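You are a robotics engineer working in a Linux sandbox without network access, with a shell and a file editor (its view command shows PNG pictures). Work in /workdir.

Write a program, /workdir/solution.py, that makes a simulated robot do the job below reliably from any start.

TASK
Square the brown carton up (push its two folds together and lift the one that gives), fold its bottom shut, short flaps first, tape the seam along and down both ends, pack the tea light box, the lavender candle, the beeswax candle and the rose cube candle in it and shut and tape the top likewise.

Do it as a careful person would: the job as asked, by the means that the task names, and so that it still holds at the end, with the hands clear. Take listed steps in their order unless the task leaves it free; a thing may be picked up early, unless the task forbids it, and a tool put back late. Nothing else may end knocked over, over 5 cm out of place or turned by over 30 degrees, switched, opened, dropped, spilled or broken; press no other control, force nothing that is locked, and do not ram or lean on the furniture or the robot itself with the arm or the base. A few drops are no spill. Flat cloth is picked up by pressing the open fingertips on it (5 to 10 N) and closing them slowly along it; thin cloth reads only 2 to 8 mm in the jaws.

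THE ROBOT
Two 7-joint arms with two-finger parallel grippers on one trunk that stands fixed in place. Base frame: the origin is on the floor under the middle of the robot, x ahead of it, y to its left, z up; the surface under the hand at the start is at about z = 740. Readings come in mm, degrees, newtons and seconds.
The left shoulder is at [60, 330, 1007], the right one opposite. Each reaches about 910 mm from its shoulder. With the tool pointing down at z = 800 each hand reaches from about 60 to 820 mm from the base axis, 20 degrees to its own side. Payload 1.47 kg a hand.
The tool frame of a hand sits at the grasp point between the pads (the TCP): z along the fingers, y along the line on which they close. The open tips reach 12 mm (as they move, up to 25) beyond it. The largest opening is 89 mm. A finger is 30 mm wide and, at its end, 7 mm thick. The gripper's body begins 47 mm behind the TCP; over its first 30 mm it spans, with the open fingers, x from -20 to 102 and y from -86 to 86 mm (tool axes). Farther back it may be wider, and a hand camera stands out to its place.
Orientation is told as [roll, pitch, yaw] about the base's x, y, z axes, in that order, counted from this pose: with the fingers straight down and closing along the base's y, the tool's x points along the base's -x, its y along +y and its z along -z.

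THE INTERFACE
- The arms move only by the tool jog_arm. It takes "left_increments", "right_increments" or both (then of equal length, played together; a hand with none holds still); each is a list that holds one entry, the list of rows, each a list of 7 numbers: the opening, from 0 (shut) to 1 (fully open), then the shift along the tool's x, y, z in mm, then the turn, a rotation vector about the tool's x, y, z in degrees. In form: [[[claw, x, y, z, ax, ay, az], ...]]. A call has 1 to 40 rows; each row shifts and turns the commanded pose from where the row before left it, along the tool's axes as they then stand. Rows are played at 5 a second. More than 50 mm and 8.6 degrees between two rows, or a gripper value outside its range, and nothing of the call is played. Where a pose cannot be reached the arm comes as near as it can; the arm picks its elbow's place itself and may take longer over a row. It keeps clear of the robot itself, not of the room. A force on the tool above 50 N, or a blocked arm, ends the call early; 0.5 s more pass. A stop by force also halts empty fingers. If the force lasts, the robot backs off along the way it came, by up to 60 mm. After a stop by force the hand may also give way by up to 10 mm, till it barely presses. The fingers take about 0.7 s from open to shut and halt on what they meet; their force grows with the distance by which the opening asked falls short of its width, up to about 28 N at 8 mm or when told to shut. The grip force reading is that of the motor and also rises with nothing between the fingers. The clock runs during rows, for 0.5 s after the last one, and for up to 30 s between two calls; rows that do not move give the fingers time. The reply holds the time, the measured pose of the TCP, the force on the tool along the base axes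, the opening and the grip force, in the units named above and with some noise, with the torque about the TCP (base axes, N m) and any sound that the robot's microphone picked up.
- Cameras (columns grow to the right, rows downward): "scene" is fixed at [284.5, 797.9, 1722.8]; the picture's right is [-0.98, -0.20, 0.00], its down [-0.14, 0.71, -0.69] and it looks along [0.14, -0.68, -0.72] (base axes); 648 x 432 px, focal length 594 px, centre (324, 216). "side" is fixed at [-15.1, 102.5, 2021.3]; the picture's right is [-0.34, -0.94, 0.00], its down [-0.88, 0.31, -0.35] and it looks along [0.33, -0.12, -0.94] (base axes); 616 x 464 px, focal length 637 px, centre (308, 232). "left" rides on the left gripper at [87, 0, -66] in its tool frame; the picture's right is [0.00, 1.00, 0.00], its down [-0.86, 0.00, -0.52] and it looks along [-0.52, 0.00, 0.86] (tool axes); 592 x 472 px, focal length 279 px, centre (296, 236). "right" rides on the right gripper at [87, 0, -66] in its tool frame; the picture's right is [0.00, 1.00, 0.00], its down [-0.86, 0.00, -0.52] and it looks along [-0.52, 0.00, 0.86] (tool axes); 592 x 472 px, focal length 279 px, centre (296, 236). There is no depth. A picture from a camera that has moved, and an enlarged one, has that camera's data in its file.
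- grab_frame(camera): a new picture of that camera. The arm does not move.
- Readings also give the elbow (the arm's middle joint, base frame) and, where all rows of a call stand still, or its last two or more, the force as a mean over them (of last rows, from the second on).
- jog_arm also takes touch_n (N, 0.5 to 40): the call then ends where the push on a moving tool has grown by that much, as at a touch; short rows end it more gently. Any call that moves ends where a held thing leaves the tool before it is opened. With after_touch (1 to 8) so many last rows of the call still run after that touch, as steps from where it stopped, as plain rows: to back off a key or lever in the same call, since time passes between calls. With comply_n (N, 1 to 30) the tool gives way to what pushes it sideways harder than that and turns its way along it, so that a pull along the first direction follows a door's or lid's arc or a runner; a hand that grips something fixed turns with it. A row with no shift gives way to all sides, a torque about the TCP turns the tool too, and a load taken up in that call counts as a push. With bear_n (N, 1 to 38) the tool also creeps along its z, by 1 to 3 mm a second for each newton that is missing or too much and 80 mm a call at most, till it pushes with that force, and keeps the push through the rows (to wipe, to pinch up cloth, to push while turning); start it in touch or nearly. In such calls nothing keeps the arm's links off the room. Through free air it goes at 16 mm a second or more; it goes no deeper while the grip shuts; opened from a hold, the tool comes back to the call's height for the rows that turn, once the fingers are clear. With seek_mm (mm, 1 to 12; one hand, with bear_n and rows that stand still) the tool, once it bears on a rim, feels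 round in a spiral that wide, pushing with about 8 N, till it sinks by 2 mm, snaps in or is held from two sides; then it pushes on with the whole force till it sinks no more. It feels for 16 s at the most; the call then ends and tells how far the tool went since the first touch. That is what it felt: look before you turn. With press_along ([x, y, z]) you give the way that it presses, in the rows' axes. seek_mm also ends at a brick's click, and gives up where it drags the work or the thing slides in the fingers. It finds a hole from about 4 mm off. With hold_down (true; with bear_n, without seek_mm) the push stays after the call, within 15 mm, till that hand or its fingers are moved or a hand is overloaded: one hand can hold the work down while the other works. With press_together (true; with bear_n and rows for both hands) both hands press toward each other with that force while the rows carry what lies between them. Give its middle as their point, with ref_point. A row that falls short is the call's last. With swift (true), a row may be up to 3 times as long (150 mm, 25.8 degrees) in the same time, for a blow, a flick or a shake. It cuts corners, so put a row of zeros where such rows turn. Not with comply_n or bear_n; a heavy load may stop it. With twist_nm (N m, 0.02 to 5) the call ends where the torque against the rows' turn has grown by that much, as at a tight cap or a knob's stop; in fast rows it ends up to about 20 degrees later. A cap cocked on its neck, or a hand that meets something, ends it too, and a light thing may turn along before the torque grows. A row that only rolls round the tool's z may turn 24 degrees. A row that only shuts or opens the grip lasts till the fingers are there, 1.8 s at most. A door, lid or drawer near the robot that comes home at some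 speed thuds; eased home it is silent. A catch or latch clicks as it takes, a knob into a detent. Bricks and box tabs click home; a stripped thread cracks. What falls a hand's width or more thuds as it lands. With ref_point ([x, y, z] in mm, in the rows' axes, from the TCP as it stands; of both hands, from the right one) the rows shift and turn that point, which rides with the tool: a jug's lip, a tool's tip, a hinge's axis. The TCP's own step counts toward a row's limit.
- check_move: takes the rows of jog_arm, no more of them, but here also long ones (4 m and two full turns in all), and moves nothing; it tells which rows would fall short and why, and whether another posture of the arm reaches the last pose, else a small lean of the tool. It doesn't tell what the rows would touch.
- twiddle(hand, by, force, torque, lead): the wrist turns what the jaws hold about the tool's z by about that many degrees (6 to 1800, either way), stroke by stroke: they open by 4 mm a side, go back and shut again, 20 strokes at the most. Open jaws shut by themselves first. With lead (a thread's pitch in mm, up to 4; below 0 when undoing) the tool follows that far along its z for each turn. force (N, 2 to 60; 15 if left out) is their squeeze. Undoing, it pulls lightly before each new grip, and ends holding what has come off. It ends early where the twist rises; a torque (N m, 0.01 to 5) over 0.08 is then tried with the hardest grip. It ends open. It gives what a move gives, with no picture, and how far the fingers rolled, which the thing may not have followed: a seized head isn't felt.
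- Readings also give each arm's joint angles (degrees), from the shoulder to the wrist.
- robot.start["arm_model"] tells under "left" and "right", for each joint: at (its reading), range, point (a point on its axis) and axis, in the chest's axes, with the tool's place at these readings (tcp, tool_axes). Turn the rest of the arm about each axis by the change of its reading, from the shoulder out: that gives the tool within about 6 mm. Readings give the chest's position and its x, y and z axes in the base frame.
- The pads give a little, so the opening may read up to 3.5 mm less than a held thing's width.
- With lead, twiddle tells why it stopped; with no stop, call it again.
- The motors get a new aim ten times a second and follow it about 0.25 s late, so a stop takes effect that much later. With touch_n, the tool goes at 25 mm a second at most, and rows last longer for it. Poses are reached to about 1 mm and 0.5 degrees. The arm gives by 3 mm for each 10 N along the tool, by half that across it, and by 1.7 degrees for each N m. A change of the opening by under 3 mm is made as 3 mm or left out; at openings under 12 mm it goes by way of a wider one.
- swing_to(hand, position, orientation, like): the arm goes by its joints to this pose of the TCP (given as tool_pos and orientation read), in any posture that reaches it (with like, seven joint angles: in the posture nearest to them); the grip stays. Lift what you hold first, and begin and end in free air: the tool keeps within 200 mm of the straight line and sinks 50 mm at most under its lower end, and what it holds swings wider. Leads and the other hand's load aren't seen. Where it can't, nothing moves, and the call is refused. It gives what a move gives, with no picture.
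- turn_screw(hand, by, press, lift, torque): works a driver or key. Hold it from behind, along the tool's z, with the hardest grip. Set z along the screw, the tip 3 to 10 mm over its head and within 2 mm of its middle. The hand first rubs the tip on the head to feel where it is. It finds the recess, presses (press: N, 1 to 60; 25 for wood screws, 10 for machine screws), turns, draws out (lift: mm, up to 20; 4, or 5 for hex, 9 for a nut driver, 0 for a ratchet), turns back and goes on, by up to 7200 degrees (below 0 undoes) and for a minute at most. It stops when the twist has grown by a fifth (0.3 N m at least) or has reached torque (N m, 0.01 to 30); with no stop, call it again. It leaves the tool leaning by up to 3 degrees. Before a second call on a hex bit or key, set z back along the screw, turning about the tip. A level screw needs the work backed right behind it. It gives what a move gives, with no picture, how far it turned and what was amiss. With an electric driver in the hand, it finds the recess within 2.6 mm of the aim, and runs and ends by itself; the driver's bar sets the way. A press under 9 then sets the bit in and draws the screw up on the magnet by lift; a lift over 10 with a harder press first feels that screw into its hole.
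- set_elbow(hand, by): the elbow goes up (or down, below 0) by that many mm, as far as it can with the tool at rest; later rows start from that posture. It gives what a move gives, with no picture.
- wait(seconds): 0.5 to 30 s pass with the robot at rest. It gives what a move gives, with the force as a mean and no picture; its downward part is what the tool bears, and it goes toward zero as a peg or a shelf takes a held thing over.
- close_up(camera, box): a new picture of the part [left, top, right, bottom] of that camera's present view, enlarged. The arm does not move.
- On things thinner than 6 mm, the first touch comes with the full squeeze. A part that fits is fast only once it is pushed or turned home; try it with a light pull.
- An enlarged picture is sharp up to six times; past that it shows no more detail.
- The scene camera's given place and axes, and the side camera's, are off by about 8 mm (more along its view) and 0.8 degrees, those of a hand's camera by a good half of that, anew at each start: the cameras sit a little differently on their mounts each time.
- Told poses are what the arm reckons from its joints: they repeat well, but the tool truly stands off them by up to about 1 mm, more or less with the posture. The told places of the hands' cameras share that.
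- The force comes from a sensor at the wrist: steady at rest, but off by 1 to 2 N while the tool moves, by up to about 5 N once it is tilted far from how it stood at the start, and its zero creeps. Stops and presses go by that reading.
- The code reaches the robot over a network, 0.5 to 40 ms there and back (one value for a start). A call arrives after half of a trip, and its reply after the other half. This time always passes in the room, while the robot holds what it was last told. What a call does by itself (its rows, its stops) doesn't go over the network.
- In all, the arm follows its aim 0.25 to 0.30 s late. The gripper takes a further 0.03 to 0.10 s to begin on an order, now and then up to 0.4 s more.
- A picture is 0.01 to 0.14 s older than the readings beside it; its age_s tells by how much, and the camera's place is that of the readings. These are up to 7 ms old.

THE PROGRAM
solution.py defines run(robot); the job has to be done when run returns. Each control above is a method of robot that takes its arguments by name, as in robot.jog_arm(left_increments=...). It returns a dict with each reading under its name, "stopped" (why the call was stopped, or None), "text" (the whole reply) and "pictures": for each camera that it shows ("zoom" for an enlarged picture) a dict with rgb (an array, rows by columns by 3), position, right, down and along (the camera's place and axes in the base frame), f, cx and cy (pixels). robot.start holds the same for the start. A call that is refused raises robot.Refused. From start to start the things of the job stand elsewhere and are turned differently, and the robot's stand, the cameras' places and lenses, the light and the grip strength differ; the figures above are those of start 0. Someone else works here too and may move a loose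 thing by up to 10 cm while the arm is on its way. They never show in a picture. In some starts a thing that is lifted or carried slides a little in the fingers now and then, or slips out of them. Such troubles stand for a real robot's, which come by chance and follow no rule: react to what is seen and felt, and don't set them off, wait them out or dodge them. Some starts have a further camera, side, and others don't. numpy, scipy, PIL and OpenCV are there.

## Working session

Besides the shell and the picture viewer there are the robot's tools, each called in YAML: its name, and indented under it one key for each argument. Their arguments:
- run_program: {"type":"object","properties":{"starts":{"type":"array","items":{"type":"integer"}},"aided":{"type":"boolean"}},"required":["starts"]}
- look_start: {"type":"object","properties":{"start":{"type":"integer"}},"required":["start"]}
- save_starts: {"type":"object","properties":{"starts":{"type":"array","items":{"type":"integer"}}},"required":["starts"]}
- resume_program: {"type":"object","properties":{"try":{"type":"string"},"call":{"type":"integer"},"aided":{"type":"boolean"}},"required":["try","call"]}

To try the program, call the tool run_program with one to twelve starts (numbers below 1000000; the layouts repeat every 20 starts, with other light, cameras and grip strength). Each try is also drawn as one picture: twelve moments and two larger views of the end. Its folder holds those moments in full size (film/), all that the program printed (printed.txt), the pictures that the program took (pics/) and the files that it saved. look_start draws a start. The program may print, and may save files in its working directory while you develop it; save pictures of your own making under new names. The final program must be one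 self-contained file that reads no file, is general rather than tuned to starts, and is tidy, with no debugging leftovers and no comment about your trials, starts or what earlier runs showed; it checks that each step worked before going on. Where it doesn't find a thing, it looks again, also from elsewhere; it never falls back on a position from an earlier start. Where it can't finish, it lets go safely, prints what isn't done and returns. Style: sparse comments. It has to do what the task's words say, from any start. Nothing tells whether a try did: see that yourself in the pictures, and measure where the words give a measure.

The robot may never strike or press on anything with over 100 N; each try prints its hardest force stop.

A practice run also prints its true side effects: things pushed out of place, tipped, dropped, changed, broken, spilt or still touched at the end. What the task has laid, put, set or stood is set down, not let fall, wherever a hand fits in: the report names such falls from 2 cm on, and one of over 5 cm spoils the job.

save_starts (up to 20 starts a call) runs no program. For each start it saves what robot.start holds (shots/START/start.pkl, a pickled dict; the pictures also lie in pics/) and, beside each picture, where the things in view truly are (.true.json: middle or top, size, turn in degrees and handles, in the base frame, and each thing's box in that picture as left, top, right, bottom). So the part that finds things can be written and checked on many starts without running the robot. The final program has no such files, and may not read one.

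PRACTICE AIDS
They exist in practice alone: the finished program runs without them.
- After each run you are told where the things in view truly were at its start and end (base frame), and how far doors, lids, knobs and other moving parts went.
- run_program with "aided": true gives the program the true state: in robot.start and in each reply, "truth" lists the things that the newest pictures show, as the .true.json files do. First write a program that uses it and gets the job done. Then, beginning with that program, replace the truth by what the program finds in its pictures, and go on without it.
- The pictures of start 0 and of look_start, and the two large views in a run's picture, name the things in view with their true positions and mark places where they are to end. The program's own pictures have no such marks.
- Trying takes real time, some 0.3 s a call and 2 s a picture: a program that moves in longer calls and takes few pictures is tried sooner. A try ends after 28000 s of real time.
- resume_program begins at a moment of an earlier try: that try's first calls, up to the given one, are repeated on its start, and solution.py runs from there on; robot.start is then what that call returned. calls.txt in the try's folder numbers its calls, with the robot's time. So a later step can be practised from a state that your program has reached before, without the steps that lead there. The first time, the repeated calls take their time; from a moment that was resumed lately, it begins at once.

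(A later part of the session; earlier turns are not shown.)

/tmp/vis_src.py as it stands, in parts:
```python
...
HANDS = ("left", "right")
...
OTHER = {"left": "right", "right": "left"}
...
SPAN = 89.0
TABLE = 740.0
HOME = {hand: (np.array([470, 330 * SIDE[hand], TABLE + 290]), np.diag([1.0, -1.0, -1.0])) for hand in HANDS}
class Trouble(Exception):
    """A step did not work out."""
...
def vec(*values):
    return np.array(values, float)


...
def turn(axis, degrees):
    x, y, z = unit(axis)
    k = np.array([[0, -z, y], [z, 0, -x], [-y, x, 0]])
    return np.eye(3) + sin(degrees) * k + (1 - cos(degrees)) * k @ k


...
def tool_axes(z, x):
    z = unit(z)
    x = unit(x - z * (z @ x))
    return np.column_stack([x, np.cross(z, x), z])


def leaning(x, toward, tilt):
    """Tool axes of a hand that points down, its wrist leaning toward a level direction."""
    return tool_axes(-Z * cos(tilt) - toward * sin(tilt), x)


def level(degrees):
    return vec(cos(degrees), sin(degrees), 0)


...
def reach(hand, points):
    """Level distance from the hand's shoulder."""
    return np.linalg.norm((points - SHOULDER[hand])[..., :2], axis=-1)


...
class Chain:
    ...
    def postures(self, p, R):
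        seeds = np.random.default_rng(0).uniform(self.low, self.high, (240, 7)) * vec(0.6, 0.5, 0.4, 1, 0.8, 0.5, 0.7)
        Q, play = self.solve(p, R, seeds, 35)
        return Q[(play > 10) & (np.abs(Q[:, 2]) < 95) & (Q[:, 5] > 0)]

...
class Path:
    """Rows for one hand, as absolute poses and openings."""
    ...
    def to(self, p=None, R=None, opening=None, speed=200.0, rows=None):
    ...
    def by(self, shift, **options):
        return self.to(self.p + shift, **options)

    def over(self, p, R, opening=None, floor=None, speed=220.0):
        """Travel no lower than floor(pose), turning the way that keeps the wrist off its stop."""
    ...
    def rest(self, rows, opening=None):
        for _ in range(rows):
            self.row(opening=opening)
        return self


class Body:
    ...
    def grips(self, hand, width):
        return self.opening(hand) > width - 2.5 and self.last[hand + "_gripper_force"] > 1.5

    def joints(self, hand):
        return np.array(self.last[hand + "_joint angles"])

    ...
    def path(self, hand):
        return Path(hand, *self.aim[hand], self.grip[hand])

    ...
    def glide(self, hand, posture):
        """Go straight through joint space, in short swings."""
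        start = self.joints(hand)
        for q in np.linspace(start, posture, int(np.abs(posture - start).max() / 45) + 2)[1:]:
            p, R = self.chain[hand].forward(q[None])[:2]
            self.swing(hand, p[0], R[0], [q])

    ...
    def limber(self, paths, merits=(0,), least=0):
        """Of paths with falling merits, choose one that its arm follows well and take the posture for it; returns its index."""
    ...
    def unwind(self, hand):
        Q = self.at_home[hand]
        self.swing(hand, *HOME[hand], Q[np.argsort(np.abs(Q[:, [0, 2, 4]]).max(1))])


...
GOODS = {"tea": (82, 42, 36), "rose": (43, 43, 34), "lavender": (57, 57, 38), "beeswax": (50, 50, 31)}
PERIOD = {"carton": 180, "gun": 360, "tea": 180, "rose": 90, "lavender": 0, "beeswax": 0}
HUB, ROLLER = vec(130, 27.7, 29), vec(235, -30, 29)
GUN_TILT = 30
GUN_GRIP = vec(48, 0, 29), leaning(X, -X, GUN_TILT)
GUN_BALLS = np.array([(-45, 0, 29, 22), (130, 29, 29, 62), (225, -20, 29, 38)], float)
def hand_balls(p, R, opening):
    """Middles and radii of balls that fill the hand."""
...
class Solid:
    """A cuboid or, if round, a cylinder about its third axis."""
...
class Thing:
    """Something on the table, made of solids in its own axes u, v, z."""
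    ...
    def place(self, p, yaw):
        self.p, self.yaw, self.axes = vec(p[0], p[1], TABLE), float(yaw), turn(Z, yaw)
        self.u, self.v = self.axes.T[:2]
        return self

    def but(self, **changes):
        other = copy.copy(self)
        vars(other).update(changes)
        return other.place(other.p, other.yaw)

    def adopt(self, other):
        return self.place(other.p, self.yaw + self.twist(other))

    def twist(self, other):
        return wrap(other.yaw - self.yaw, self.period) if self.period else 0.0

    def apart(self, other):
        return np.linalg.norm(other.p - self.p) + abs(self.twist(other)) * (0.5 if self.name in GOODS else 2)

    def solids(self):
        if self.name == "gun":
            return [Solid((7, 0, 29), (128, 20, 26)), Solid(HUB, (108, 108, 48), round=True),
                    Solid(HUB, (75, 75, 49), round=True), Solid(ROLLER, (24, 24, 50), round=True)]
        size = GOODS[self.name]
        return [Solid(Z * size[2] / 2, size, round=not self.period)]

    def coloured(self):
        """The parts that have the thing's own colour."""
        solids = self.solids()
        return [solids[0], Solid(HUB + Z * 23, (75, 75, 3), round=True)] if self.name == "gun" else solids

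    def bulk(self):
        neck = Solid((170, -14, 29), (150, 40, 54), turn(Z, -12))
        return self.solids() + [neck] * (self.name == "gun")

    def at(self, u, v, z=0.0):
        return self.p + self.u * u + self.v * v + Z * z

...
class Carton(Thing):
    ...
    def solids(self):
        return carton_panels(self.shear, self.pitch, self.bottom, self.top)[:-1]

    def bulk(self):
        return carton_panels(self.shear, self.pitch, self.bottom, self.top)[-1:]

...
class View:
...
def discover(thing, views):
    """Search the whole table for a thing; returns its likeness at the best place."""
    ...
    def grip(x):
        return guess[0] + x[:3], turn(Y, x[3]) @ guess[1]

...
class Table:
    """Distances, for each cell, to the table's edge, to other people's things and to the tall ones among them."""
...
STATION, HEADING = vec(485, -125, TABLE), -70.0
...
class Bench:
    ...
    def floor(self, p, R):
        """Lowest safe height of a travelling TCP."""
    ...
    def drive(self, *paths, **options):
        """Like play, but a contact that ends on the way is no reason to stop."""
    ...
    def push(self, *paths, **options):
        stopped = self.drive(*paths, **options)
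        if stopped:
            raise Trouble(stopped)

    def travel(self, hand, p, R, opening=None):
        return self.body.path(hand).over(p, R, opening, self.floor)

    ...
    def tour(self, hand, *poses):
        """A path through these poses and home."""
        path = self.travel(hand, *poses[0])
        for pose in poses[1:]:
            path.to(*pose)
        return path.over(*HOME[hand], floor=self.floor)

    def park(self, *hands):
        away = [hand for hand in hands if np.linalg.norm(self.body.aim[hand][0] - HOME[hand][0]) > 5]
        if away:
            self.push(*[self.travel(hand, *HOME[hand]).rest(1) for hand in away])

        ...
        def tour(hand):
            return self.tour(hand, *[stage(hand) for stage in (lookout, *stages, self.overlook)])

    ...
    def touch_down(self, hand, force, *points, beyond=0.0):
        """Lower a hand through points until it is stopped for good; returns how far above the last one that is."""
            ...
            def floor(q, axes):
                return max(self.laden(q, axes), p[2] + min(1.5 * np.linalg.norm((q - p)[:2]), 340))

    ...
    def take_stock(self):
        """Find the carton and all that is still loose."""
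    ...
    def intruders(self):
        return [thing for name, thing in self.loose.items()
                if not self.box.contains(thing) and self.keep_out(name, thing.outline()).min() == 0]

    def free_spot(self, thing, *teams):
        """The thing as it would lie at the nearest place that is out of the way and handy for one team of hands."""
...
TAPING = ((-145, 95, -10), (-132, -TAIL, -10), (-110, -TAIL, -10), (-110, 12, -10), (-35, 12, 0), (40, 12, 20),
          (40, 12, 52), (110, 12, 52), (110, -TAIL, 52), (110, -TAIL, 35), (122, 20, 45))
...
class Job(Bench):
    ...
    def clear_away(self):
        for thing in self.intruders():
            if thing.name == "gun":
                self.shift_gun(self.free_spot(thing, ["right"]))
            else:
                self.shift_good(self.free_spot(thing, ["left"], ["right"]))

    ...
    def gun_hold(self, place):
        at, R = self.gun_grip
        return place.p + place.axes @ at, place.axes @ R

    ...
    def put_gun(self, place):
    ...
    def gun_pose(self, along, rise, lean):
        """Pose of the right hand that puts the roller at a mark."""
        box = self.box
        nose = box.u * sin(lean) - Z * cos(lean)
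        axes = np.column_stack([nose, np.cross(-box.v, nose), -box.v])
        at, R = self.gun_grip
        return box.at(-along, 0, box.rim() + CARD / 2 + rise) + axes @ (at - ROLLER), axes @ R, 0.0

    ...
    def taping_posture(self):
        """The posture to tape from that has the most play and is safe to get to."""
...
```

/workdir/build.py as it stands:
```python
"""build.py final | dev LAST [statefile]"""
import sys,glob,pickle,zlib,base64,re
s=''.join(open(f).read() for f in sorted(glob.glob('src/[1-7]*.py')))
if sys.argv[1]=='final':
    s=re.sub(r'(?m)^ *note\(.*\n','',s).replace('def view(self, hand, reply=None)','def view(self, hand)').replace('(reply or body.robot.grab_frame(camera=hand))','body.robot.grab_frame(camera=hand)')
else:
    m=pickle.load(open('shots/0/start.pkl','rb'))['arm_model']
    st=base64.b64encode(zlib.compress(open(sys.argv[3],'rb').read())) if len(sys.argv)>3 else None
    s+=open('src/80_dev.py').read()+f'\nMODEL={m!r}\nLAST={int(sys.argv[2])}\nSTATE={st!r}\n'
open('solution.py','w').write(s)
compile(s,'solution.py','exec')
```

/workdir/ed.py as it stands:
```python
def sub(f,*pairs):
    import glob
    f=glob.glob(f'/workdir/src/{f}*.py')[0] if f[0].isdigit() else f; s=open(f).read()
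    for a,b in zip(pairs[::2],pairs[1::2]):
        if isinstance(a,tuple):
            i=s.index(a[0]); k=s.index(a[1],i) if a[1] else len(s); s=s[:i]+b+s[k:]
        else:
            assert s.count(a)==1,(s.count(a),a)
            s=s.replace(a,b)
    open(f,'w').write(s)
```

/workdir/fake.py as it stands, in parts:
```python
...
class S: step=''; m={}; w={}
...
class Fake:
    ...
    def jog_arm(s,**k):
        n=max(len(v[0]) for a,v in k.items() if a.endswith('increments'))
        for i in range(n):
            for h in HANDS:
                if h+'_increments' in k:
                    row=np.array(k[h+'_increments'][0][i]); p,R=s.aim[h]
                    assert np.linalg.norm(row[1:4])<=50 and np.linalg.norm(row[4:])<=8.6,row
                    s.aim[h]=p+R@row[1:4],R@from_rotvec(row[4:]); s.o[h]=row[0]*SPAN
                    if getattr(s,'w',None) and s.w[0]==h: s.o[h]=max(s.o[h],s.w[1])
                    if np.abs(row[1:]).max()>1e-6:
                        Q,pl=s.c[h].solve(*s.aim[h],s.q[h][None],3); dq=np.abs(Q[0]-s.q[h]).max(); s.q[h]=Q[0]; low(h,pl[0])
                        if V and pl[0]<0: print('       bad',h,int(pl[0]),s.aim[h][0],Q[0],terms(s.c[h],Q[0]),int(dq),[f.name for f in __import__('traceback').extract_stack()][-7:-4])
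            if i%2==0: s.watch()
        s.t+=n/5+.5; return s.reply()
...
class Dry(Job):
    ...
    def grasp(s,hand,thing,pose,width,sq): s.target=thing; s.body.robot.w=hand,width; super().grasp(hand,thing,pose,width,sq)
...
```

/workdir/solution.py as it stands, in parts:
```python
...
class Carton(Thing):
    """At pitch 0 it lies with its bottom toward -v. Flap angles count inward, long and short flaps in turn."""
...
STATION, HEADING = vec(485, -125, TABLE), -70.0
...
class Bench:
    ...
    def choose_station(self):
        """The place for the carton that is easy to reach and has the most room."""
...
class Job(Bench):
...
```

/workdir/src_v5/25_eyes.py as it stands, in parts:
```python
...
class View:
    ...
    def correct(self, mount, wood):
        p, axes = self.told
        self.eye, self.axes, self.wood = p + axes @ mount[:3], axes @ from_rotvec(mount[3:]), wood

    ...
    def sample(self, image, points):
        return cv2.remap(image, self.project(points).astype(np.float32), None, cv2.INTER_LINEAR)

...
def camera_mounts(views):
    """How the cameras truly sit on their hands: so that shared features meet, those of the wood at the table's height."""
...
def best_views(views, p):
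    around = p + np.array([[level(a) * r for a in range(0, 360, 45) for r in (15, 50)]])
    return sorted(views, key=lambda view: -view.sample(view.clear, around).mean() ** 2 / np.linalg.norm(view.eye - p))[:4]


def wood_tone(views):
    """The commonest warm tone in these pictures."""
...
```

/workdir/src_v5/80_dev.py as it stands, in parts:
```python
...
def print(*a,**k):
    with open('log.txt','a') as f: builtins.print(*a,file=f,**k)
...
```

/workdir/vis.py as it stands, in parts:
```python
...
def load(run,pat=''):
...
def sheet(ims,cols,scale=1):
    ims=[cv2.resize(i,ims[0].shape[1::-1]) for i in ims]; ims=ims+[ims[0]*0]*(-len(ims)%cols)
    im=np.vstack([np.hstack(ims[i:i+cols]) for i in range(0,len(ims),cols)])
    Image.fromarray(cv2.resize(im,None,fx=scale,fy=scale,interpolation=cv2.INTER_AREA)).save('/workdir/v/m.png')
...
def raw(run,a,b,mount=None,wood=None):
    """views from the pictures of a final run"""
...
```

```bash
cd /workdir && sed -n 290,360p src/25_eyes.py && cat > t.py <<'E'
from vis import *
V0=raw('062_start2007',9,20)
wood={h:wood_tone([v for v in V0 if v.hand==h]) for h in HANDS}
for v in V0: v.correct(np.zeros(6),wood[v.hand])
mount=camera_mounts(V0)
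pickle.dump((mount,wood),open('/tmp/mw2007.pkl','wb'))
V=raw('062_start2007',212,236,mount,wood)
g=Thing('gun',(617,-523),161); g.place(g.at(-93.3,16.8),161)
ims=[]
for v in best_views(V,g.at(100,0))[:3]:
  for z in (42,58):
    P=np.array([[g.at(u,w,z) for u in np.arange(-80,270,.7)] for w in np.arange(70,-105,-.7)])
    im=v.sample(v.rgb,P).copy()
    for u in range(-50,270,50): im[::4,int((u+80)/.7)]=(0,255,255)
    for w in (50,0,-50): im[int((70-w)/.7),::4]=(0,255,255)
    ims.append(im)
sheet(ims,2)
E
python3 t.py
```

```text
    def grip(x):
        return guess[0] + x[:3], turn(Y, x[3]) @ guess[1]

    def misses(x, used):
        at, axes = grip(x)
        start, ways = at + axes @ eye - HUB - Z * 24, rays @ axes.T
        hits = start - ways * start[2] / np.minimum(ways[:, 2:], -0.05)
        return np.r_[((np.linalg.norm(hits, axis=1) - radii) * 70 / start[2])[used], x / (30, 3, 10, 6)]

    fits = [least_squares(misses, (0, 0, 0, tilt), loss="soft_l1", f_scale=0.5, args=(radii < 40,)).x for tilt in (0, -15, 15)]
    x = max(fits, key=lambda x: (np.abs(misses(x, radii > 0)) < 1).sum())
    on_rims = np.abs(misses(x, radii > 0)[:-4]) < 2.5
    x = least_squares(misses, x, loss="cauchy", f_scale=0.5, args=(on_rims,)).x
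    if on_rims[radii < 40].mean() < 0.75:
        raise Trouble("the tape gun sits askew in the hand")
    note(f"gun grip {grip(x)[0]} {heading((-grip(x)[1][2, 2], grip(x)[1][0, 2])):.1f} {np.median(np.abs(misses(x, on_rims))):.2f} {on_rims[radii < 40].mean():.2f} {on_rims[radii > 40].sum()}")
    return grip(x)


class Table:
    """Distances, for each cell, to the table's edge, to other people's things and to the tall ones among them."""

    def __init__(self, views, things):
        votes, seen = plan_view(views, "wood", 0)
        free = ndimage.binary_opening((votes > 0.9) & (votes > 0.3 * seen), np.ones((3, 3)))
        own = np.min([thing.gap(GRID) for thing in things], 0) < 20
        labels = ndimage.label(free | own)[0]
        cells = np.argwhere(free & (labels == np.bincount(labels[free]).argmax()))[:, ::-1].astype(np.int32)
        top = cv2.fillConvexPoly(np.zeros(free.shape, np.uint8), cv2.convexHull(cells), 1) > 0
        for view in views:
            above = GRID + (view.eye - GRID) * 42 / (view.eye[2] - TABLE)
            seen -= view.sample(view.clear, GRID) * (np.min([thing.distance(above) for thing in things], 0) < 12)
        clutter = ndimage.binary_opening(top & ~free & ~own & (seen > 0.9), np.ones((4, 4)))
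        tall = np.maximum.accumulate(ndimage.binary_opening(top & ~free & ~own, np.ones((12, 30))) & (GRID[..., 0] > 500), 0)
        self.maps = {"edge": self.distances(~top), "clutter": self.distances(clutter), "tall": self.distances(tall)}

    @staticmethod
    def distances(mask):
        mask[-1] = True
        return CELL * (ndimage.distance_transform_edt(~mask) - ndimage.distance_transform_edt(mask))

    def gap(self, kind, points):
        cells = np.clip(np.rint((points - GRID[0, 0])[..., :2] / CELL).astype(int), 0, np.array(GRID.shape[:2]) - 1)
        return self.maps[kind][cells[..., 0], cells[..., 1]]

    def height(self, points, radii):
        """How high balls may meet other people's things; a tall one is a board that leans back."""
        return np.clip(2.2 * (radii - self.gap("tall", points)), 60, 275)


class Eyes:
    def __init__(self, body):
        self.body = body
        self.mount = {hand: np.zeros(6) for hand in HANDS}
        self.wood = {hand: np.zeros(2) for hand in HANDS}

    def view(self, hand, reply=None):
        body = self.body
        picture = (reply or body.robot.grab_frame(camera=hand))["pictures"][hand]
        balls = zip(*[hand_balls(*body.pose(h), body.opening(h)) for h in HANDS])
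        view = View(hand, picture, [np.concatenate(part) for part in balls])
        view.correct(self.mount[hand], self.wood[hand])
        return view

    def calibrate(self, views):
        self.wood = {hand: wood_tone([view for view in views if view.hand == hand]) for hand in HANDS}
        for view in views:
            view.wood = self.wood[view.hand]
        self.mount = camera_mounts(views)
        for view in views:
            view.correct(self.mount[view.hand], view.wood)
```

View /workdir/v/m.png

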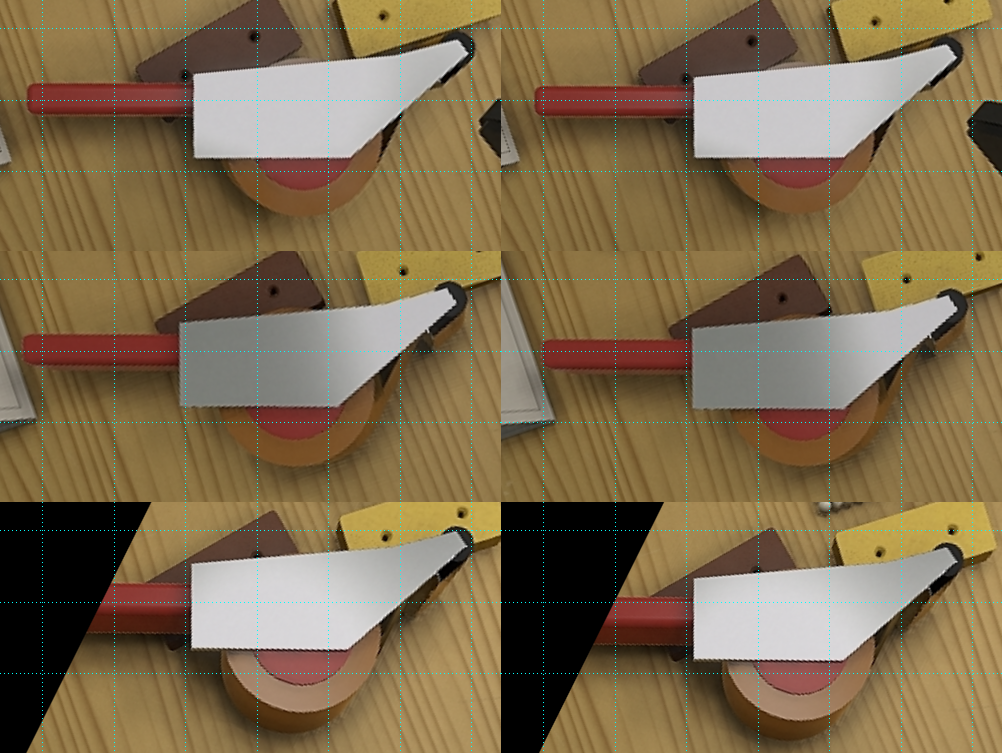

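```bash
cd /workdir && python3 - <<'E'
from ed import sub
sub('20','''def hand_balls(p, R, opening):
    """Middles and radii of balls that fill the hand."""''','''def hand_balls(p, R, opening, load=()):
    """Middles and radii of balls that fill the hand and its load."""''',
'(0, 0, -190, 45), (0, 0, -260, 55)])','(0, 0, -190, 45), (0, 0, -260, 55), *load])',
'''    """Something on the table, made of solids in its own axes u, v, z."""
''','''    """Something on the table, made of solids in its own axes u, v, z. Its face is -1 if it lies overturned."""
''',
'self.name, self.colour, self.period = name, name, PERIOD[name]','self.name, self.colour, self.period, self.face = name, name, PERIOD[name], 1',
'''            return [Solid((7, 0, 29), (128, 20, 26)), Solid(HUB, (108, 108, 48), round=True),
                    Solid(HUB, (75, 75, 49), round=True), Solid(ROLLER, (24, 24, 50), round=True)]
''','''            hub, roller = np.array([HUB, ROLLER]) * (1, self.face, 1)
            plate = [Solid((108, -12, 57), (106, 58, 2))] * (self.face < 0)
            return [Solid((7, 0, 29), (128, 20, 26)), Solid(hub, (108, 108, 48), round=True),
                    Solid(hub, (75, 75, 49), round=True), Solid(roller, (24, 24, 50), round=True), *plate]
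''',
'''        solids = self.solids()
        return [solids[0], Solid(HUB + Z * 23, (75, 75, 3), round=True)] if self.name == "gun" else solids
''','''        if self.name != "gun":
            return self.solids()
        hub = Solid(HUB + Z * 23, (75, 75, 3), round=True) if self.face > 0 else Solid((129, -51, 52), (48, 18, 3))
        return [self.solids()[0], hub]
''',
'neck = Solid((170, -14, 29), (150, 40, 54), turn(Z, -12))','neck = Solid((170, -14 * self.face, 29), (150, 40, 54), turn(Z, -12 * self.face))')
sub('25','core = max(thing.bulk(), key=lambda solid: solid.half.prod())','core = max(thing.bulk() if thing.face > 0 else thing.coloured(), key=lambda solid: solid.half.prod())')
sub('30','''    def floor(self, p, R):''','''    def floor(self, p, R, load=()):''','balls, radii = hand_balls(p, R, SPAN)\n','balls, radii = hand_balls(p, R, SPAN, load)\n',
'''        shapes = [thing.but(**change) for change in [{}] + self.doubts * (thing is self.box)]
''','''        shapes = [thing.but(**change) for change in [{}] + self.doubts * (thing is self.box)]
        if thing is self.taken and thing.name == "gun":
            shapes.append(thing.but(face=-thing.face))
''')
E
cat > t.py <<'E'
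from vis import *
mount,wood=pickle.load(open('/tmp/mw2007.pkl','rb'))
for a,b in ((9,20),(212,223),(212,236),(244,255),(276,286),(307,318)):
    V=raw('062_start2007',a,b,mount,wood); r=[]
    for face in (1,-1):
        g=Thing('gun',(500,-440),0).but(face=face); s=discover(g,V); r.append(f'{face} {s:.2f} {g.at(93.3,16.8*face)[:2]} {g.yaw:.1f}')
    print(a,b,r)
for run in ('060_start1011','062_start2001','062_start2005','060_start1013'):
    fs=[int(os.path.basename(f)[:3]) for f in sorted(glob.glob(f'runs/{run}/pics/*.png')) if not os.path.basename(f).startswith('000')]
    V=raw(run,fs[0],fs[7]); w={h:wood_tone([v for v in V if v.hand==h]) for h in HANDS}
    for v in V: v.correct(np.zeros(6),w[v.hand])
    print(run,[round(discover(Thing('gun',(500,-440),0).but(face=f),V),2) for f in (1,-1)])
E
python3 t.py
```

```text
9 20 ['1 0.83 [ 586.8 -443.1] 1.5', '-1 0.53 [ 587.  -475.6] 2.2']
212 223 ['1 0.24 [ 707.9 -580.7] 145.2', '-1 0.48 [ 617.4 -524.5] 161.0']
212 236 ['1 0.23 [ 702.1 -579.5] 146.0', '-1 0.61 [ 617.8 -524.5] 161.0']
244 255 ['1 0.24 [ 713.8 -583.5] 145.0', '-1 0.50 [ 617.6 -524.5] 160.8']
276 286 ['1 0.24 [ 707.9 -581.2] 146.0', '-1 0.48 [ 618.  -524.5] 160.8']
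307 318 ['1 0.08 [ 549.4 -499. ] -21.5', '-1 0.49 [ 617.2 -524.2] 160.8']
060_start1011 [np.float64(0.76), np.float64(0.43)]
062_start2001 [np.float64(0.57), np.float64(0.28)]
062_start2005 [np.float64(0.79), np.float64(0.45)]
060_start1013 [np.float64(0.85), np.float64(0.47)]
```

```bash
cd /workdir && python3 - <<'E'
from ed import sub
sub('40',
'''WAY_BACK = ((100, 28, 45), (41, 28, 45), (40, 28, 20), (-35, 50, 0), TAPING[0])
''','''WAY_BACK = ((100, 28, 45), (41, 28, 45), (40, 28, 20), (-35, 50, 0), TAPING[0])
# Where a fallen gun is lifted to, where its handle's end passes between the hands, and that end in the gun's axes.
ALOFT, RELAY, BUTT = vec(520, -420, TABLE + 340), vec(340, 100, TABLE + 380), vec(-40, 0, 29)
''',
'''    def clear_away(self):
''','''    def clear_away(self):
        gun = self.loose["gun"]
        if gun.face < 0 or abs(gun.twist(self.gun_place)) > 30 or gun.apart(self.gun_place) > 220:
            self.restore_gun()
''',
'''    def take_gun(self, onward, *tilts):
        gun = self.loose["gun"]
        p, leans = gun.at(*GUN_GRIP[0]), [leaning(X, -X, tilt) for tilt in tilts]
        self.park(*HANDS)
        self.body.unwind("left")
        errands = (self.tour("right", *[(q, gun.axes @ R) for q in (p + Z * 100, p, p + Z * 70, onward)]) for R in leans)
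        self.gun_grip = GUN_GRIP[0], leans[self.body.limber(errands, tilts)]
        self.grasp("right", gun, self.gun_hold, 21, 21)
''','''    def gun_load(self, at, R):
        """Balls that fill the gun, in the axes of a hand with this grip."""
        return np.c_[(GUN_BALLS[:, :3] * (1, self.loose["gun"].face, 1) - at) @ R, GUN_BALLS[:, 3]]

    def take_gun(self, onward, *tilts):
        """Take the gun with the first of these tilts that lets the arm go on along onward(path)."""
        gun = self.loose["gun"]
        at, leans = GUN_GRIP[0] - X * 15 * (gun.face < 0), [leaning(X, -X, tilt) for tilt in tilts]
        p = gun.at(*at)
        self.park(*HANDS)
        self.body.unwind("left")
        lifts = (self.travel("right", p + Z * 100, gun.axes @ R).to(p).by(Z * 70) for R in leans)
        errands = (onward(lift).over(*HOME["right"], floor=self.floor) for lift in lifts)
        self.gun_grip = at, leans[self.body.limber(errands, tilts)]
        self.grasp("right", gun, self.gun_hold, HANDLE, HANDLE)
''',
'''        self.take_gun(place.at(*GUN_GRIP[0]), 12, 6, 0)
        self.put_gun(place)
''','''        self.take_gun(lambda path: path.to(place.at(*GUN_GRIP[0])), 12, 6, 0)
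        self.put_gun(place)

    def restore_gun(self):
        """Lay a gun that has fallen askew back as it was."""
        body, gun = self.body, self.loose["gun"]

        def hoist(path, p=ALOFT):
            held = gun.axes.T @ path.R
            floor = functools.partial(self.floor, load=self.gun_load(GUN_GRIP[0], held))
            return path.over(p, self.gun_place.axes @ held, floor=floor, speed=120).rest(2)

        self.take_gun(hoist, 12, 6, 0, -5)
        self.push(hoist(body.path("right")))
        if gun.face < 0:
            self.turn_gun()
        gun.adopt(self.gun_place)
        place = self.free_spot(gun, ["right"]) if gun in self.intruders() else gun.but()
        self.taken_at = self.gun_hold(place)
        self.push(hoist(body.path("right"), self.taken_at[0] + Z * 70))
        self.put_gun(place)

    def pass_gun(self, hand):
        body = self.body
        self.push(body.path(hand).rest(5, 0))
        if not body.grips(hand, HANDLE):
            self.push(body.path(hand).rest(4, 50))
            raise Trouble("the gun's handle is not between the fingers")
        self.held = {hand: HANDLE}
        path = body.path(OTHER[hand]).rest(4, 50)
        self.push(path.by(-path.R[:, 2] * 70, speed=70).rest(1))

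    def turn_gun(self):
        """Hang the overturned gun in the left hand, which turns it round, and take it back from its other face."""
        body, (at, held), out = self.body, self.gun_grip, level(HEADING)
        axes = np.column_stack([-Z, np.cross(Z, out), out])
        give, take, R = RELAY + axes @ (at - BUTT), RELAY + axes @ (GUN_GRIP[0] - BUTT), axes @ held

        def approach():
            return body.path("left").by(Z * 140).over(RELAY + Z * 60, tool_axes(-Z, out), 50, self.floor).rest(1)

        def spin(path):
            return path.to(R=turn(Z, 90) @ path.R).to(R=turn(Z, 90) @ path.R).rest(3)

        body.limber([spin(approach().to(RELAY))])
        posture, taken_at = body.joints("right"), self.taken_at
        try:
            body.glide("right", self.gun_posture((give, R), (take - R[:, 2] * 70, R)))
            self.push(approach())
            if self.touch_down("left", 5, RELAY) > 4:
                raise Trouble("the fingers do not get round the gun")
            self.pass_gun("left")
            self.taken_at = RELAY - Z * 90, body.aim["left"][1]
            self.push(spin(body.path("left")))
            self.push(body.path("right").to(take - R[:, 2] * 70).to(take, speed=40).rest(1), touch_n=8)
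            self.pass_gun("right")
            self.gun_grip, self.loose["gun"].face = (GUN_GRIP[0], held), 1
        finally:
            if "left" not in self.held:
                self.taken_at = taken_at
                self.drive(body.path("left").by(Z * 10).by(Y * 120))
                self.park("left")
                body.glide("right", posture)
''',
'''        balls = p[:, None] + (GUN_BALLS[:, :3] - GUN_GRIP[0]) @ GUN_GRIP[1] @ R.transpose(0, 2, 1)
''','''        balls = p[:, None] + self.gun_load(*self.gun_grip)[:, :3] @ R.transpose(0, 2, 1)
''',
'''    def taping_posture(self):
        """The posture to tape from that has the most play and is safe to get to."""
        chain, now = self.body.chain["right"], self.body.joints("right")
        path = Path("right", *self.gun_pose(*TAPING[0]))
        starts = chain.postures(path.p, path.R)
        for mark in TAPING:
            path.to(*self.gun_pose(*mark))
''','''    def gun_posture(self, *poses):
        """The posture to carry the gun through these poses from that has the most play and is safe to get to."""
        chain, now = self.body.chain["right"], self.body.joints("right")
        path = Path("right", *poses[0][:2], 0.0)
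        starts = chain.postures(path.p, path.R)
        for pose in poses:
            path.to(*pose)
''',
'raise Trouble("the tape gun cannot be brought to the carton")','raise Trouble("the tape gun cannot be turned nose down")',
'self.take_gun(aloft, GUN_TILT)','self.take_gun(lambda path: path.to(aloft), GUN_TILT)',
'body.glide("right", self.taping_posture())','body.glide("right", self.gun_posture(*[self.gun_pose(*mark) for mark in TAPING]))')
sub('20','GUN_TILT = 30\n','GUN_TILT, HANDLE = 30, 21\n')
E
cat > gunfall.py <<'E'
"""dry run of restore_gun from fallen poses: gunfall.py layout seed count [relay x y z heading]"""
import sys
A=sys.argv[1:]; sys.argv=['x']
exec(open('fake.py').read()); V=False
def setup(n):
    maps,T=pickle.load(open(f'lay/{n%20}.pkl','rb'))
    r=S.r=Fake(n); j=r.j=Dry(r); j.T=T; L=T.get('carton leaflet',dict(yaw=0,centre=(3000,0,0))); A=turn(Z,L['yaw'])
    r.leaf=Solid(vec(*L['centre'])-A[:,1]*28,(420,6,297),A@turn(X,-27))
    def init(s,views,things): s.maps=maps
    Table.__init__=init; j.take_stock(); j.box=j.station.but(shear=90,pitch=-90,bottom=(45,90,45,90))
    for k in GOODS: del j.loose[k]
    return r,j
rng=np.random.default_rng(int(A[1]))
for k in range(int(A[2])):
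    r,j=setup(int(A[0])); g=j.loose['gun']; g.face=-1 if k%3<2 else 1
    c,yaw=((617,-523),161) if k==0 and A[0]=='7' else ((rng.uniform(430,640),rng.uniform(-560,-380)),rng.uniform(-180,180))
    g.place(c,yaw); g.place(g.at(-93.3,-16.8*g.face),yaw); S.m={}; f=g.face; d=reach('right',g.at(40,0))
    try: j.restore_gun(); res='ok'
    except Trouble as e: res=str(e)
    print(f,vec(*c),int(yaw),int(d),res,{k:int(v) for k,v in S.m.items()})
E
export OMP_NUM_THREADS=1; (python3 gunfall.py 7 1 9 > /tmp/a 2>&1 & python3 gunfall.py 2 2 9 > /tmp/b 2>&1; wait; cat /tmp/a /tmp/b | sed 's/  */ /g' | cut -c1-170)
```

```text
-1 [ 617. -523.] 161 643 the gun's handle is not between the fingers {'leaf': 2257, 'thing': 248, 'arms': 34, 'left': 21, 'right': 16, 'box': 87}
-1 [ 537. -389.] -128 524 the gun's handle is not between the fingers {'leaf': 2279, 'thing': 220, 'arms': 33, 'left': 21, 'right': 29, 'box': 79}
1 [ 629. -504.] -27 539 ok {'leaf': 2317, 'thing': 243, 'arms': 121, 'left': 21, 'right': 16, 'box': 87}
-1 [ 604. -486.] 17 512 the gun's handle is not between the fingers {'leaf': 2335, 'thing': 248, 'arms': 33, 'left': 21, 'right': 18, 'box': 87}
-1 [ 436. -424.] 13 332 the gun's handle is not between the fingers {'leaf': 2431, 'thing': 218, 'arms': 33, 'left': 21, 'right': 13, 'box': 87}
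1 [ 499. -418.] -70 408 ok {'leaf': 2326, 'thing': 225, 'arms': 121, 'left': 21, 'right': 9, 'box': 63}
-1 [ 525. -536.] -34 460 the gun's handle is not between the fingers {'leaf': 2409, 'thing': 244, 'arms': 33, 'left': 21, 'right': 21, 'box': 87}
-1 [ 473. -513.] 90 461 the gun's handle is not between the fingers {'leaf': 2431, 'thing': 221, 'arms': 33, 'left': 21, 'right': 27, 'box': 87}
1 [ 489. -473.] 173 501 ok {'leaf': 2326, 'thing': 225, 'arms': 121, 'left': 21, 'right': 13, 'box': 87}
 limber right [3] 0 12 
-1 [ 485. -506.] 113 488 the gun's handle is not between the fingers {'leaf': 2400, 'thing': 226, 'arms': 33, 'left': 21, 'right': 3, 'box': 76}
-1 [ 449. -452.] 82 404 the gun's handle is not between the fingers {'leaf': 2431, 'thing': 219, 'arms': 33, 'left': 21, 'right': 22, 'box': 76}
1 [ 469. -550.] -81 420 ok {'leaf': 2371, 'thing': 237, 'arms': 121, 'left': 21, 'right': 11, 'box': 76}
-1 [ 568. -459.] -125 561 the gun's handle is not between the fingers {'leaf': 2264, 'thing': 233, 'arms': 33, 'left': 21, 'right': 30, 'box': 73}
-1 [ 521. -440.] -27 427 the gun's handle is not between the fingers {'leaf': 2393, 'thing': 220, 'arms': 33, 'left': 21, 'right': 23, 'box': 62}
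1 [ 563. -386.] 65 508 ok {'leaf': 2327, 'thing': 227, 'arms': 121, 'left': 21, 'right': 6, 'box': 76}
-1 [ 512. -526.] -55 458 the gun's handle is not between the fingers {'leaf': 2388, 'thing': 235, 'arms': 33, 'left': 21, 'right': 22, 'box': 76}
-1 [ 537. -400.] 99 485 the gun's handle is not between the fingers {'leaf': 2343, 'thing': 219, 'arms': 33, 'left': 21, 'right': 26, 'box': 76}
1 [ 497. -394.] -10 387 ok {'leaf': 2371, 'thing': 222, 'arms': 121, 'left': 21, 'right': 22, 'box': 64}
```

```bash
cd /workdir && sed -i "s/if getattr(s,'w',None) and s.w\[0\]==h:/if getattr(s,'w',None) and (s.w[0]==h or s.j.loose['gun'].face<0):/" fake.py && export OMP_NUM_THREADS=1; (python3 gunfall.py 10 3 6 > /tmp/a 2>&1 & python3 gunfall.py 1 4 6 > /tmp/b 2>&1; wait; cat /tmp/a /tmp/b | sed 's/  */ /g' | cut -c1-170)
cat > t.py <<'E'
from vis import *
def error(x): return ''
mount,wood=pickle.load(open('/tmp/mw2007.pkl','rb'))
V=raw('062_start2007',9,20,mount,wood)
j=Job.__new__(Job); j.box=Carton(STATION,HEADING); j.loose={n:Thing(n,STATION,0) for n in ('gun',*GOODS)}
things=(j.box,*j.loose.values())
for t in things:
    f=t.but(); discover(f,V); t.adopt(f)
j.table=Table(V,things); station=j.choose_station()
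box=station.but(p=(490,-119),yaw=-71,shear=90,pitch=-90,bottom=(50,90,50,90))
st=dict(k=4,box=vars(box),loose={n:vars(t) for n,t in j.loose.items()},station=vars(station),gun_place=vars(j.loose['gun'].but()),maps={n:m.astype(np.int16) for n,m in j.table.maps.items()},mount=mount,wood=wood,calls=172,ends=1,packed=[],bed=vars(j.box),slipped=True)
pickle.dump(st,open('lay/slip2007.pkl','wb')); print(station.p)
E
python3 t.py; python3 - <<'E'
from ed import sub
sub('80',"j.bed=j.box.but(**st['bed']); return st['k']","j.bed=j.box.but(**st['bed']); j.taken=j.loose['gun'] if st.get('slipped') else None; return st['k']",
"        for k,(name,step) in list(","        if j.taken: j.take_stock()\n        for k,(name,step) in list(")
E
python3 build.py dev 4 lay/slip2007.pkl
```

```text
 limber right [5] 0 12 
-1 [ 448. -517.] 108 458 ok {'leaf': 2426, 'thing': 229, 'arms': 31, 'left': 21, 'right': 5, 'box': 85}
-1 [ 552. -543.] -24 483 ok {'leaf': 2386, 'thing': 250, 'arms': 31, 'left': 21, 'right': 20, 'box': 85}
1 [ 531. -531.] 84 545 ok {'leaf': 2365, 'thing': 234, 'arms': 121, 'left': 21, 'right': 5, 'box': 85}
-1 [ 454. -490.] 6 370 ok {'leaf': 2426, 'thing': 230, 'arms': 31, 'left': 21, 'right': 16, 'box': 85}
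-1 [ 520. -454.] 85 473 ok {'leaf': 2389, 'thing': 219, 'arms': 31, 'left': 21, 'right': 5, 'box': 85}
1 [ 631. -509.] 53 599 ok {'leaf': 2295, 'thing': 261, 'arms': 121, 'left': 21, 'right': 5, 'box': 85}
 gun [ 332. -481.] -> [ 350. -520.] 0 39
-1 [ 628. -468.] 171 639 ok {'leaf': -30, 'thing': 238, 'arms': 32, 'left': 21, 'right': 10, 'box': 69}
 gun [ 332. -481.] -> [ 350. -520.] 0 39
-1 [ 447. -451.] -44 367 ok {'leaf': 182, 'thing': 220, 'arms': 31, 'left': 21, 'right': 21, 'box': 54}
 limber right [0] 1 6 
 gun [ 332. -481.] -> [ 350. -520.] 0 39
1 [ 598. -529.] 133 629 ok {'leaf': 6, 'thing': 224, 'arms': 121, 'left': 21, 'right': 0, 'box': 69}
 gun [ 332. -481.] -> [ 350. -520.] 0 39
-1 [ 544. -398.] -8 436 ok {'leaf': 105, 'thing': 220, 'arms': 31, 'left': 21, 'right': 21, 'box': 41}
 gun [ 332. -481.] -> [ 350. -520.] 0 39
-1 [ 520. -418.] 174 523 ok {'leaf': 30, 'thing': 219, 'arms': 31, 'left': 21, 'right': 2, 'box': 66}
 gun [ 332. -481.] -> [ 350. -520.] 0 39
1 [ 508. -386.] 154 506 ok {'leaf': 55, 'thing': 221, 'arms': 121, 'left': 21, 'right': -50, 'box': 35}
[ 485. -125.  740.]
```

resume_program:
  try: "062_start2007"
  call: 172
  aided: true

```text
start 2007: the program ran to its end; ended at 705 s after 180 calls; force stops 0; side effects: none; picture: runs/063_start2007/film.png
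truly, at the start (base frame, mm): brown carton middle [519.0, -118.0, 742.0], turned -94.0 degrees; tea light box middle [626.0, 74.0, 758.0], turned 121.0 degrees; brown carton inside top [475.0, -115.0, 808.0], turned -94.0 degrees; lavender candle middle [454.0, 106.0, 760.0], turned -95.0 degrees; beeswax candle middle [763.0, 72.0, 757.0], turned -5.0 degrees; rose cube candle middle [744.0, -42.0, 758.0], turned -69.0 degrees; brown carton back bottom flap middle [426.0, -241.0, 750.0], turned to 0.0 degrees (shut 90.0, open 0.0); brown carton right bottom flap middle [427.0, -271.0, 744.0], turned to -0.0 degrees (shut 90.0, open 0.0); brown carton back wall middle [509.0, -248.0, 750.0], turned to 178.0 degrees (shut 90.0, open 0.0); brown carton front bottom flap middle [436.0, -112.0, 742.0], turned to 0.0 degrees (shut 90.0, open 0.0); brown carton left bottom flap middle [442.0, -82.0, 748.0], turned to 0.0 degrees (shut 90.0, open 0.0); brown carton right wall middle [507.0, -278.0, 744.0], turned to 2.0 degrees (shut 90.0, open 0.0); brown carton left wall middle [522.0, -88.0, 748.0], turned to 2.0 degrees (shut 90.0, open 0.0); brown carton back top flap middle [593.0, -254.0, 750.0], turned to 0.0 degrees (shut 90.0, open 0.0); brown carton right top flap middle [587.0, -284.0, 744.0], turned to -0.0 degrees (shut 90.0, open 0.0); brown carton front top flap middle [603.0, -125.0, 742.0], turned to 0.0 degrees (shut 90.0, open 0.0)
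truly, at the end (base frame, mm): brown carton middle [427.0, -141.0, 856.0], turned -71.0 degrees; tea light box middle [626.0, 74.0, 758.0], turned 121.0 degrees; brown carton inside top [490.0, -119.0, 901.0], turned -71.0 degrees; lavender candle middle [454.0, 106.0, 760.0], turned -95.0 degrees; beeswax candle middle [763.0, 72.0, 757.0], turned -5.0 degrees; rose cube candle middle [744.0, -42.0, 758.0], turned -69.0 degrees; brown carton right bottom flap middle [512.0, -181.0, 903.0], turned to 90.2 degrees (shut 90.0, open 0.0); brown carton right wall middle [522.0, -213.0, 856.0], turned to 87.8 degrees (shut 90.0, open 0.0); brown carton front bottom flap middle [452.0, -132.0, 927.0], turned to 52.7 degrees (shut 90.0, open 0.0); brown carton back bottom flap middle [530.0, -110.0, 927.0], turned to 52.7 degrees (shut 90.0, open 0.0); brown carton right top flap middle [522.0, -212.0, 777.0], turned to 0.6 degrees (shut 90.0, open 0.0); brown carton left bottom flap middle [469.0, -61.0, 903.0], turned to 90.9 degrees (shut 90.0, open 0.0); brown carton back wall middle [555.0, -102.0, 856.0], turned to 92.2 degrees (shut 90.0, open 0.0); brown carton front top flap middle [427.0, -141.0, 773.0], turned to 0.3 degrees (shut 90.0, open 0.0); red tape gun middle [618.0, -525.0, 770.0], turned 162.0 degrees; brown carton left wall middle [459.0, -29.0, 856.0], turned to 87.8 degrees (shut 90.0, open 0.0)
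truly, parts that move: brown carton back bottom flap turns from 90 (shut) to 0 (open) degrees: 0 at the start, 0 to 90.4 on the way, 52.7 at the end; brown carton right bottom flap turns from 90 (shut) to 0 (open) degrees: -0 at the start, -0 to 149.6 on the way, 90.2 at the end; brown carton back wall turns from 90 (shut) to 0 (open) degrees: 178 at the start, 49.2 to 178 on the way, 92.2 at the end; brown carton front bottom flap turns from 90 (shut) to 0 (open) degrees: 0 at the start, 0 to 90.4 on the way, 52.7 at the end; brown carton left bottom flap turns from 90 (shut) to 0 (open) degrees: 0 at the start, 0 to 150.6 on the way, 90.9 at the end; brown carton right wall turns from 90 (shut) to 0 (open) degrees: 2 at the start, 2 to 130.8 on the way, 87.8 at the end; brown carton left wall turns from 90 (shut) to 0 (open) degrees: 2 at the start, 2 to 130.8 on the way, 87.8 at the end; brown carton back top flap turns from 90 (shut) to 0 (open) degrees: 0 at the start, -0.1 to 1.6 on the way, 1.4 at the end
GAVE UP tape the bottom
```

```bash
cd /workdir; cut -c1-150 runs/063_start2007/log.txt | grep -v "found \(tea\|rose\|lav\|bees\|carton\)" | head -24; cat sj.py | head -20
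```

```text
 383 found gun [12.8 52.4] err [-10.5 -33.3] -0.2 stale tilt 179
 392 #### 4 tape the bottom (call 189, real 366)
 408 see gun 0.72 1 err [-10.1 -32.5] 0.0 tilt 179
 414 touch True 9.4 [-0.1  0.   0.5]
 416 touch True 9.4 [-0.1 -0.3  0. ]
Trouble: the fingers do not get round the gun
 440 found gun [49.9] err [-11.1 -33.2] 0.0 stale tilt 179
 463 see gun 0.74 5 err [ -6.2 -33.9] 0.2 tilt 179
 469 touch True 9.8 [0.1 0.1 0. ]
 471 touch True 9.7 [-0.4  0.7  1.3]
Trouble: the fingers do not get round the gun
 496 found gun [48.7] err [-10.8 -32.5] 0.2 stale tilt 179
 519 see gun 0.73 1 err [-10.7 -31.7] 0.2 tilt 179
 525 touch True 9.4 [0.  0.3 0.9]
 527 touch True 9.6 [-0.3  0.2  0.7]
Trouble: the fingers do not get round the gun
 551 found gun [50.3] err [-10.7 -32.4] 0.2 stale tilt 179
 574 see gun 0.73 1 err [-10.5 -31.7] 0.2 tilt 179
 580 touch True 9.4 [0.  0.2 0.9]
 582 touch True 9.5 [-0.3 -0.2  0.2]
Trouble: the fingers do not get round the gun
 606 found gun [51.6] err [-10.8 -32.5] 0.2 stale tilt 179
 629 see gun 0.72 1 err [ -9.9 -32.1] 0.2 tilt 179
 635 touch True 9.6 [-0.1  1.   0.8]
import pickle,sys,glob,numpy as np
np.set_printoptions(precision=0,suppress=True,linewidth=220)
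def show(run,a,b,h,n):
    with open(glob.glob(f'runs/{run}/jogs.pkl')[0],'rb') as f:
        while True:
            try: c,name,k,r,st=pickle.load(f)
            except EOFError: break
            if a<r['time']<b:
                g=[x for x in r.get('truth',[]) if n in x['name']]
                print(c,f"{r['time']:.1f}",name[:4],[s for s in st if s not in('push','drive','play')][-2:],np.array(r[h+'_tool_pos']),np.array(r[h+'_wrist_force']),r[h+'_opening'],r[h+'_gripper_force'],(np.array(g[0]['centre']),g[0]['yaw'],g[0]['tilt']) if g else '',(r['stopped'] or '')[15:60],r.get('heard') or '')
show(sys.argv[1],float(sys.argv[2]),float(sys.argv[3]),sys.argv[4],sys.argv[5])
```

```bash
cd /workdir && python3 - <<'E'
from ed import sub
sub('40','''    def take_gun(self, onward, *tilts):''','''    def take_gun(self, onward, *tilts, at=GUN_GRIP[0]):''',
'''        at, leans = GUN_GRIP[0] - X * 15 * (gun.face < 0), [leaning(X, -X, tilt) for tilt in tilts]
        p = gun.at(*at)
''','''        p, leans = gun.at(*at), [leaning(X, -X, tilt) for tilt in tilts]
''',
'''        """Lay a gun that has fallen askew back as it was."""''','''        """Lay a gun that has fallen askew back as it was; the grip is shallow, as it may lie over other things."""''',
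'''        self.take_gun(hoist, 12, 6, 0, -5)
''','''        self.take_gun(lambda path: hoist(hoist(path), self.gun_place.at(*GUN_GRIP[0])), 12, 6, 0, -5, at=vec(33, 0, 42))
''')
E
python3 build.py dev 4 lay/slip2007.pkl
```

```text
(no output)
```

resume_program:
  try: "062_start2007"
  call: 172
  aided: true

```text
start 2007: the program ran to its end; ended at 964 s after 335 calls; force stops 0; side effects: cc yellow was pushed out of place; cc cream1 was pushed out of place; picture: runs/064_start2007/film.png
truly, at the start (base frame, mm): brown carton middle [519.0, -118.0, 742.0], turned -94.0 degrees; tea light box middle [626.0, 74.0, 758.0], turned 121.0 degrees; brown carton inside top [475.0, -115.0, 808.0], turned -94.0 degrees; lavender candle middle [454.0, 106.0, 760.0], turned -95.0 degrees; beeswax candle middle [763.0, 72.0, 757.0], turned -5.0 degrees; rose cube candle middle [744.0, -42.0, 758.0], turned -69.0 degrees; brown carton back bottom flap middle [426.0, -241.0, 750.0], turned to 0.0 degrees (shut 90.0, open 0.0); brown carton right bottom flap middle [427.0, -271.0, 744.0], turned to -0.0 degrees (shut 90.0, open 0.0); brown carton back wall middle [509.0, -248.0, 750.0], turned to 178.0 degrees (shut 90.0, open 0.0); brown carton front bottom flap middle [436.0, -112.0, 742.0], turned to 0.0 degrees (shut 90.0, open 0.0); brown carton left bottom flap middle [442.0, -82.0, 748.0], turned to 0.0 degrees (shut 90.0, open 0.0); brown carton right wall middle [507.0, -278.0, 744.0], turned to 2.0 degrees (shut 90.0, open 0.0); brown carton left wall middle [522.0, -88.0, 748.0], turned to 2.0 degrees (shut 90.0, open 0.0); brown carton back top flap middle [593.0, -254.0, 750.0], turned to 0.0 degrees (shut 90.0, open 0.0);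 brown carton right top flap middle [587.0, -284.0, 744.0], turned to -0.0 degrees (shut 90.0, open 0.0); brown carton front top flap middle [603.0, -125.0, 742.0], turned to 0.0 degrees (shut 90.0, open 0.0)
truly, at the end (base frame, mm): brown carton middle [425.0, -149.0, 856.0], turned -69.0 degrees; tea light box middle [625.0, 73.0, 758.0], turned 122.0 degrees; brown carton inside top [487.0, -125.0, 901.0], turned -69.0 degrees; lavender candle middle [660.0, 150.0, 760.0], turned -98.0 degrees; beeswax candle middle [763.0, 72.0, 757.0], turned -5.0 degrees; rose cube candle middle [744.0, -42.0, 758.0], turned -69.0 degrees; brown carton right bottom flap middle [511.0, -185.0, 903.0], turned to 90.7 degrees (shut 90.0, open 0.0); brown carton right wall middle [522.0, -216.0, 856.0], turned to 89.0 degrees (shut 90.0, open 0.0); brown carton front bottom flap middle [456.0, -137.0, 907.0], turned to 90.4 degrees (shut 90.0, open 0.0); brown carton back bottom flap middle [520.0, -115.0, 907.0], turned to 90.4 degrees (shut 90.0, open 0.0); brown carton right top flap middle [522.0, -216.0, 777.0], turned to 0.7 degrees (shut 90.0, open 0.0); brown carton left bottom flap middle [465.0, -67.0, 903.0], turned to 90.8 degrees (shut 90.0, open 0.0); brown carton back wall middle [551.0, -103.0, 856.0], turned to 91.0 degrees (shut 90.0, open 0.0); red tape gun middle [586.0, -442.0, 769.0], turned 2.0 degrees; brown carton front top flap middle [425.0, -149.0, 773.0], turned to 0.1 degrees (shut 90.0, open 0.0); brown carton left wall middle [453.0, -35.0, 856.0], turned to 89.0 degrees (shut 90.0, open 0.0)
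truly, parts that move: brown carton back bottom flap turns from 90 (shut) to 0 (open) degrees: 0 at the start, 0 to 90.4 on the way, 90.4 at the end; brown carton right bottom flap turns from 90 (shut) to 0 (open) degrees: -0 at the start, -0 to 90.7 on the way, 90.7 at the end; brown carton back wall turns from 90 (shut) to 0 (open) degrees: 178 at the start, 90.3 to 178 on the way, 91 at the end; brown carton front bottom flap turns from 90 (shut) to 0 (open) degrees: 0 at the start, 0 to 90.4 on the way, 90.4 at the end; brown carton left bottom flap turns from 90 (shut) to 0 (open) degrees: 0 at the start, 0 to 90.9 on the way, 90.8 at the end; brown carton right wall turns from 90 (shut) to 0 (open) degrees: 2 at the start, 2 to 89.7 on the way, 89 at the end; brown carton left wall turns from 90 (shut) to 0 (open) degrees: 2 at the start, 2 to 89.7 on the way, 89 at the end; brown carton back top flap turns from 90 (shut) to 0 (open) degrees: 0 at the start, 0 to 1.4 on the way, 1 at the end
```

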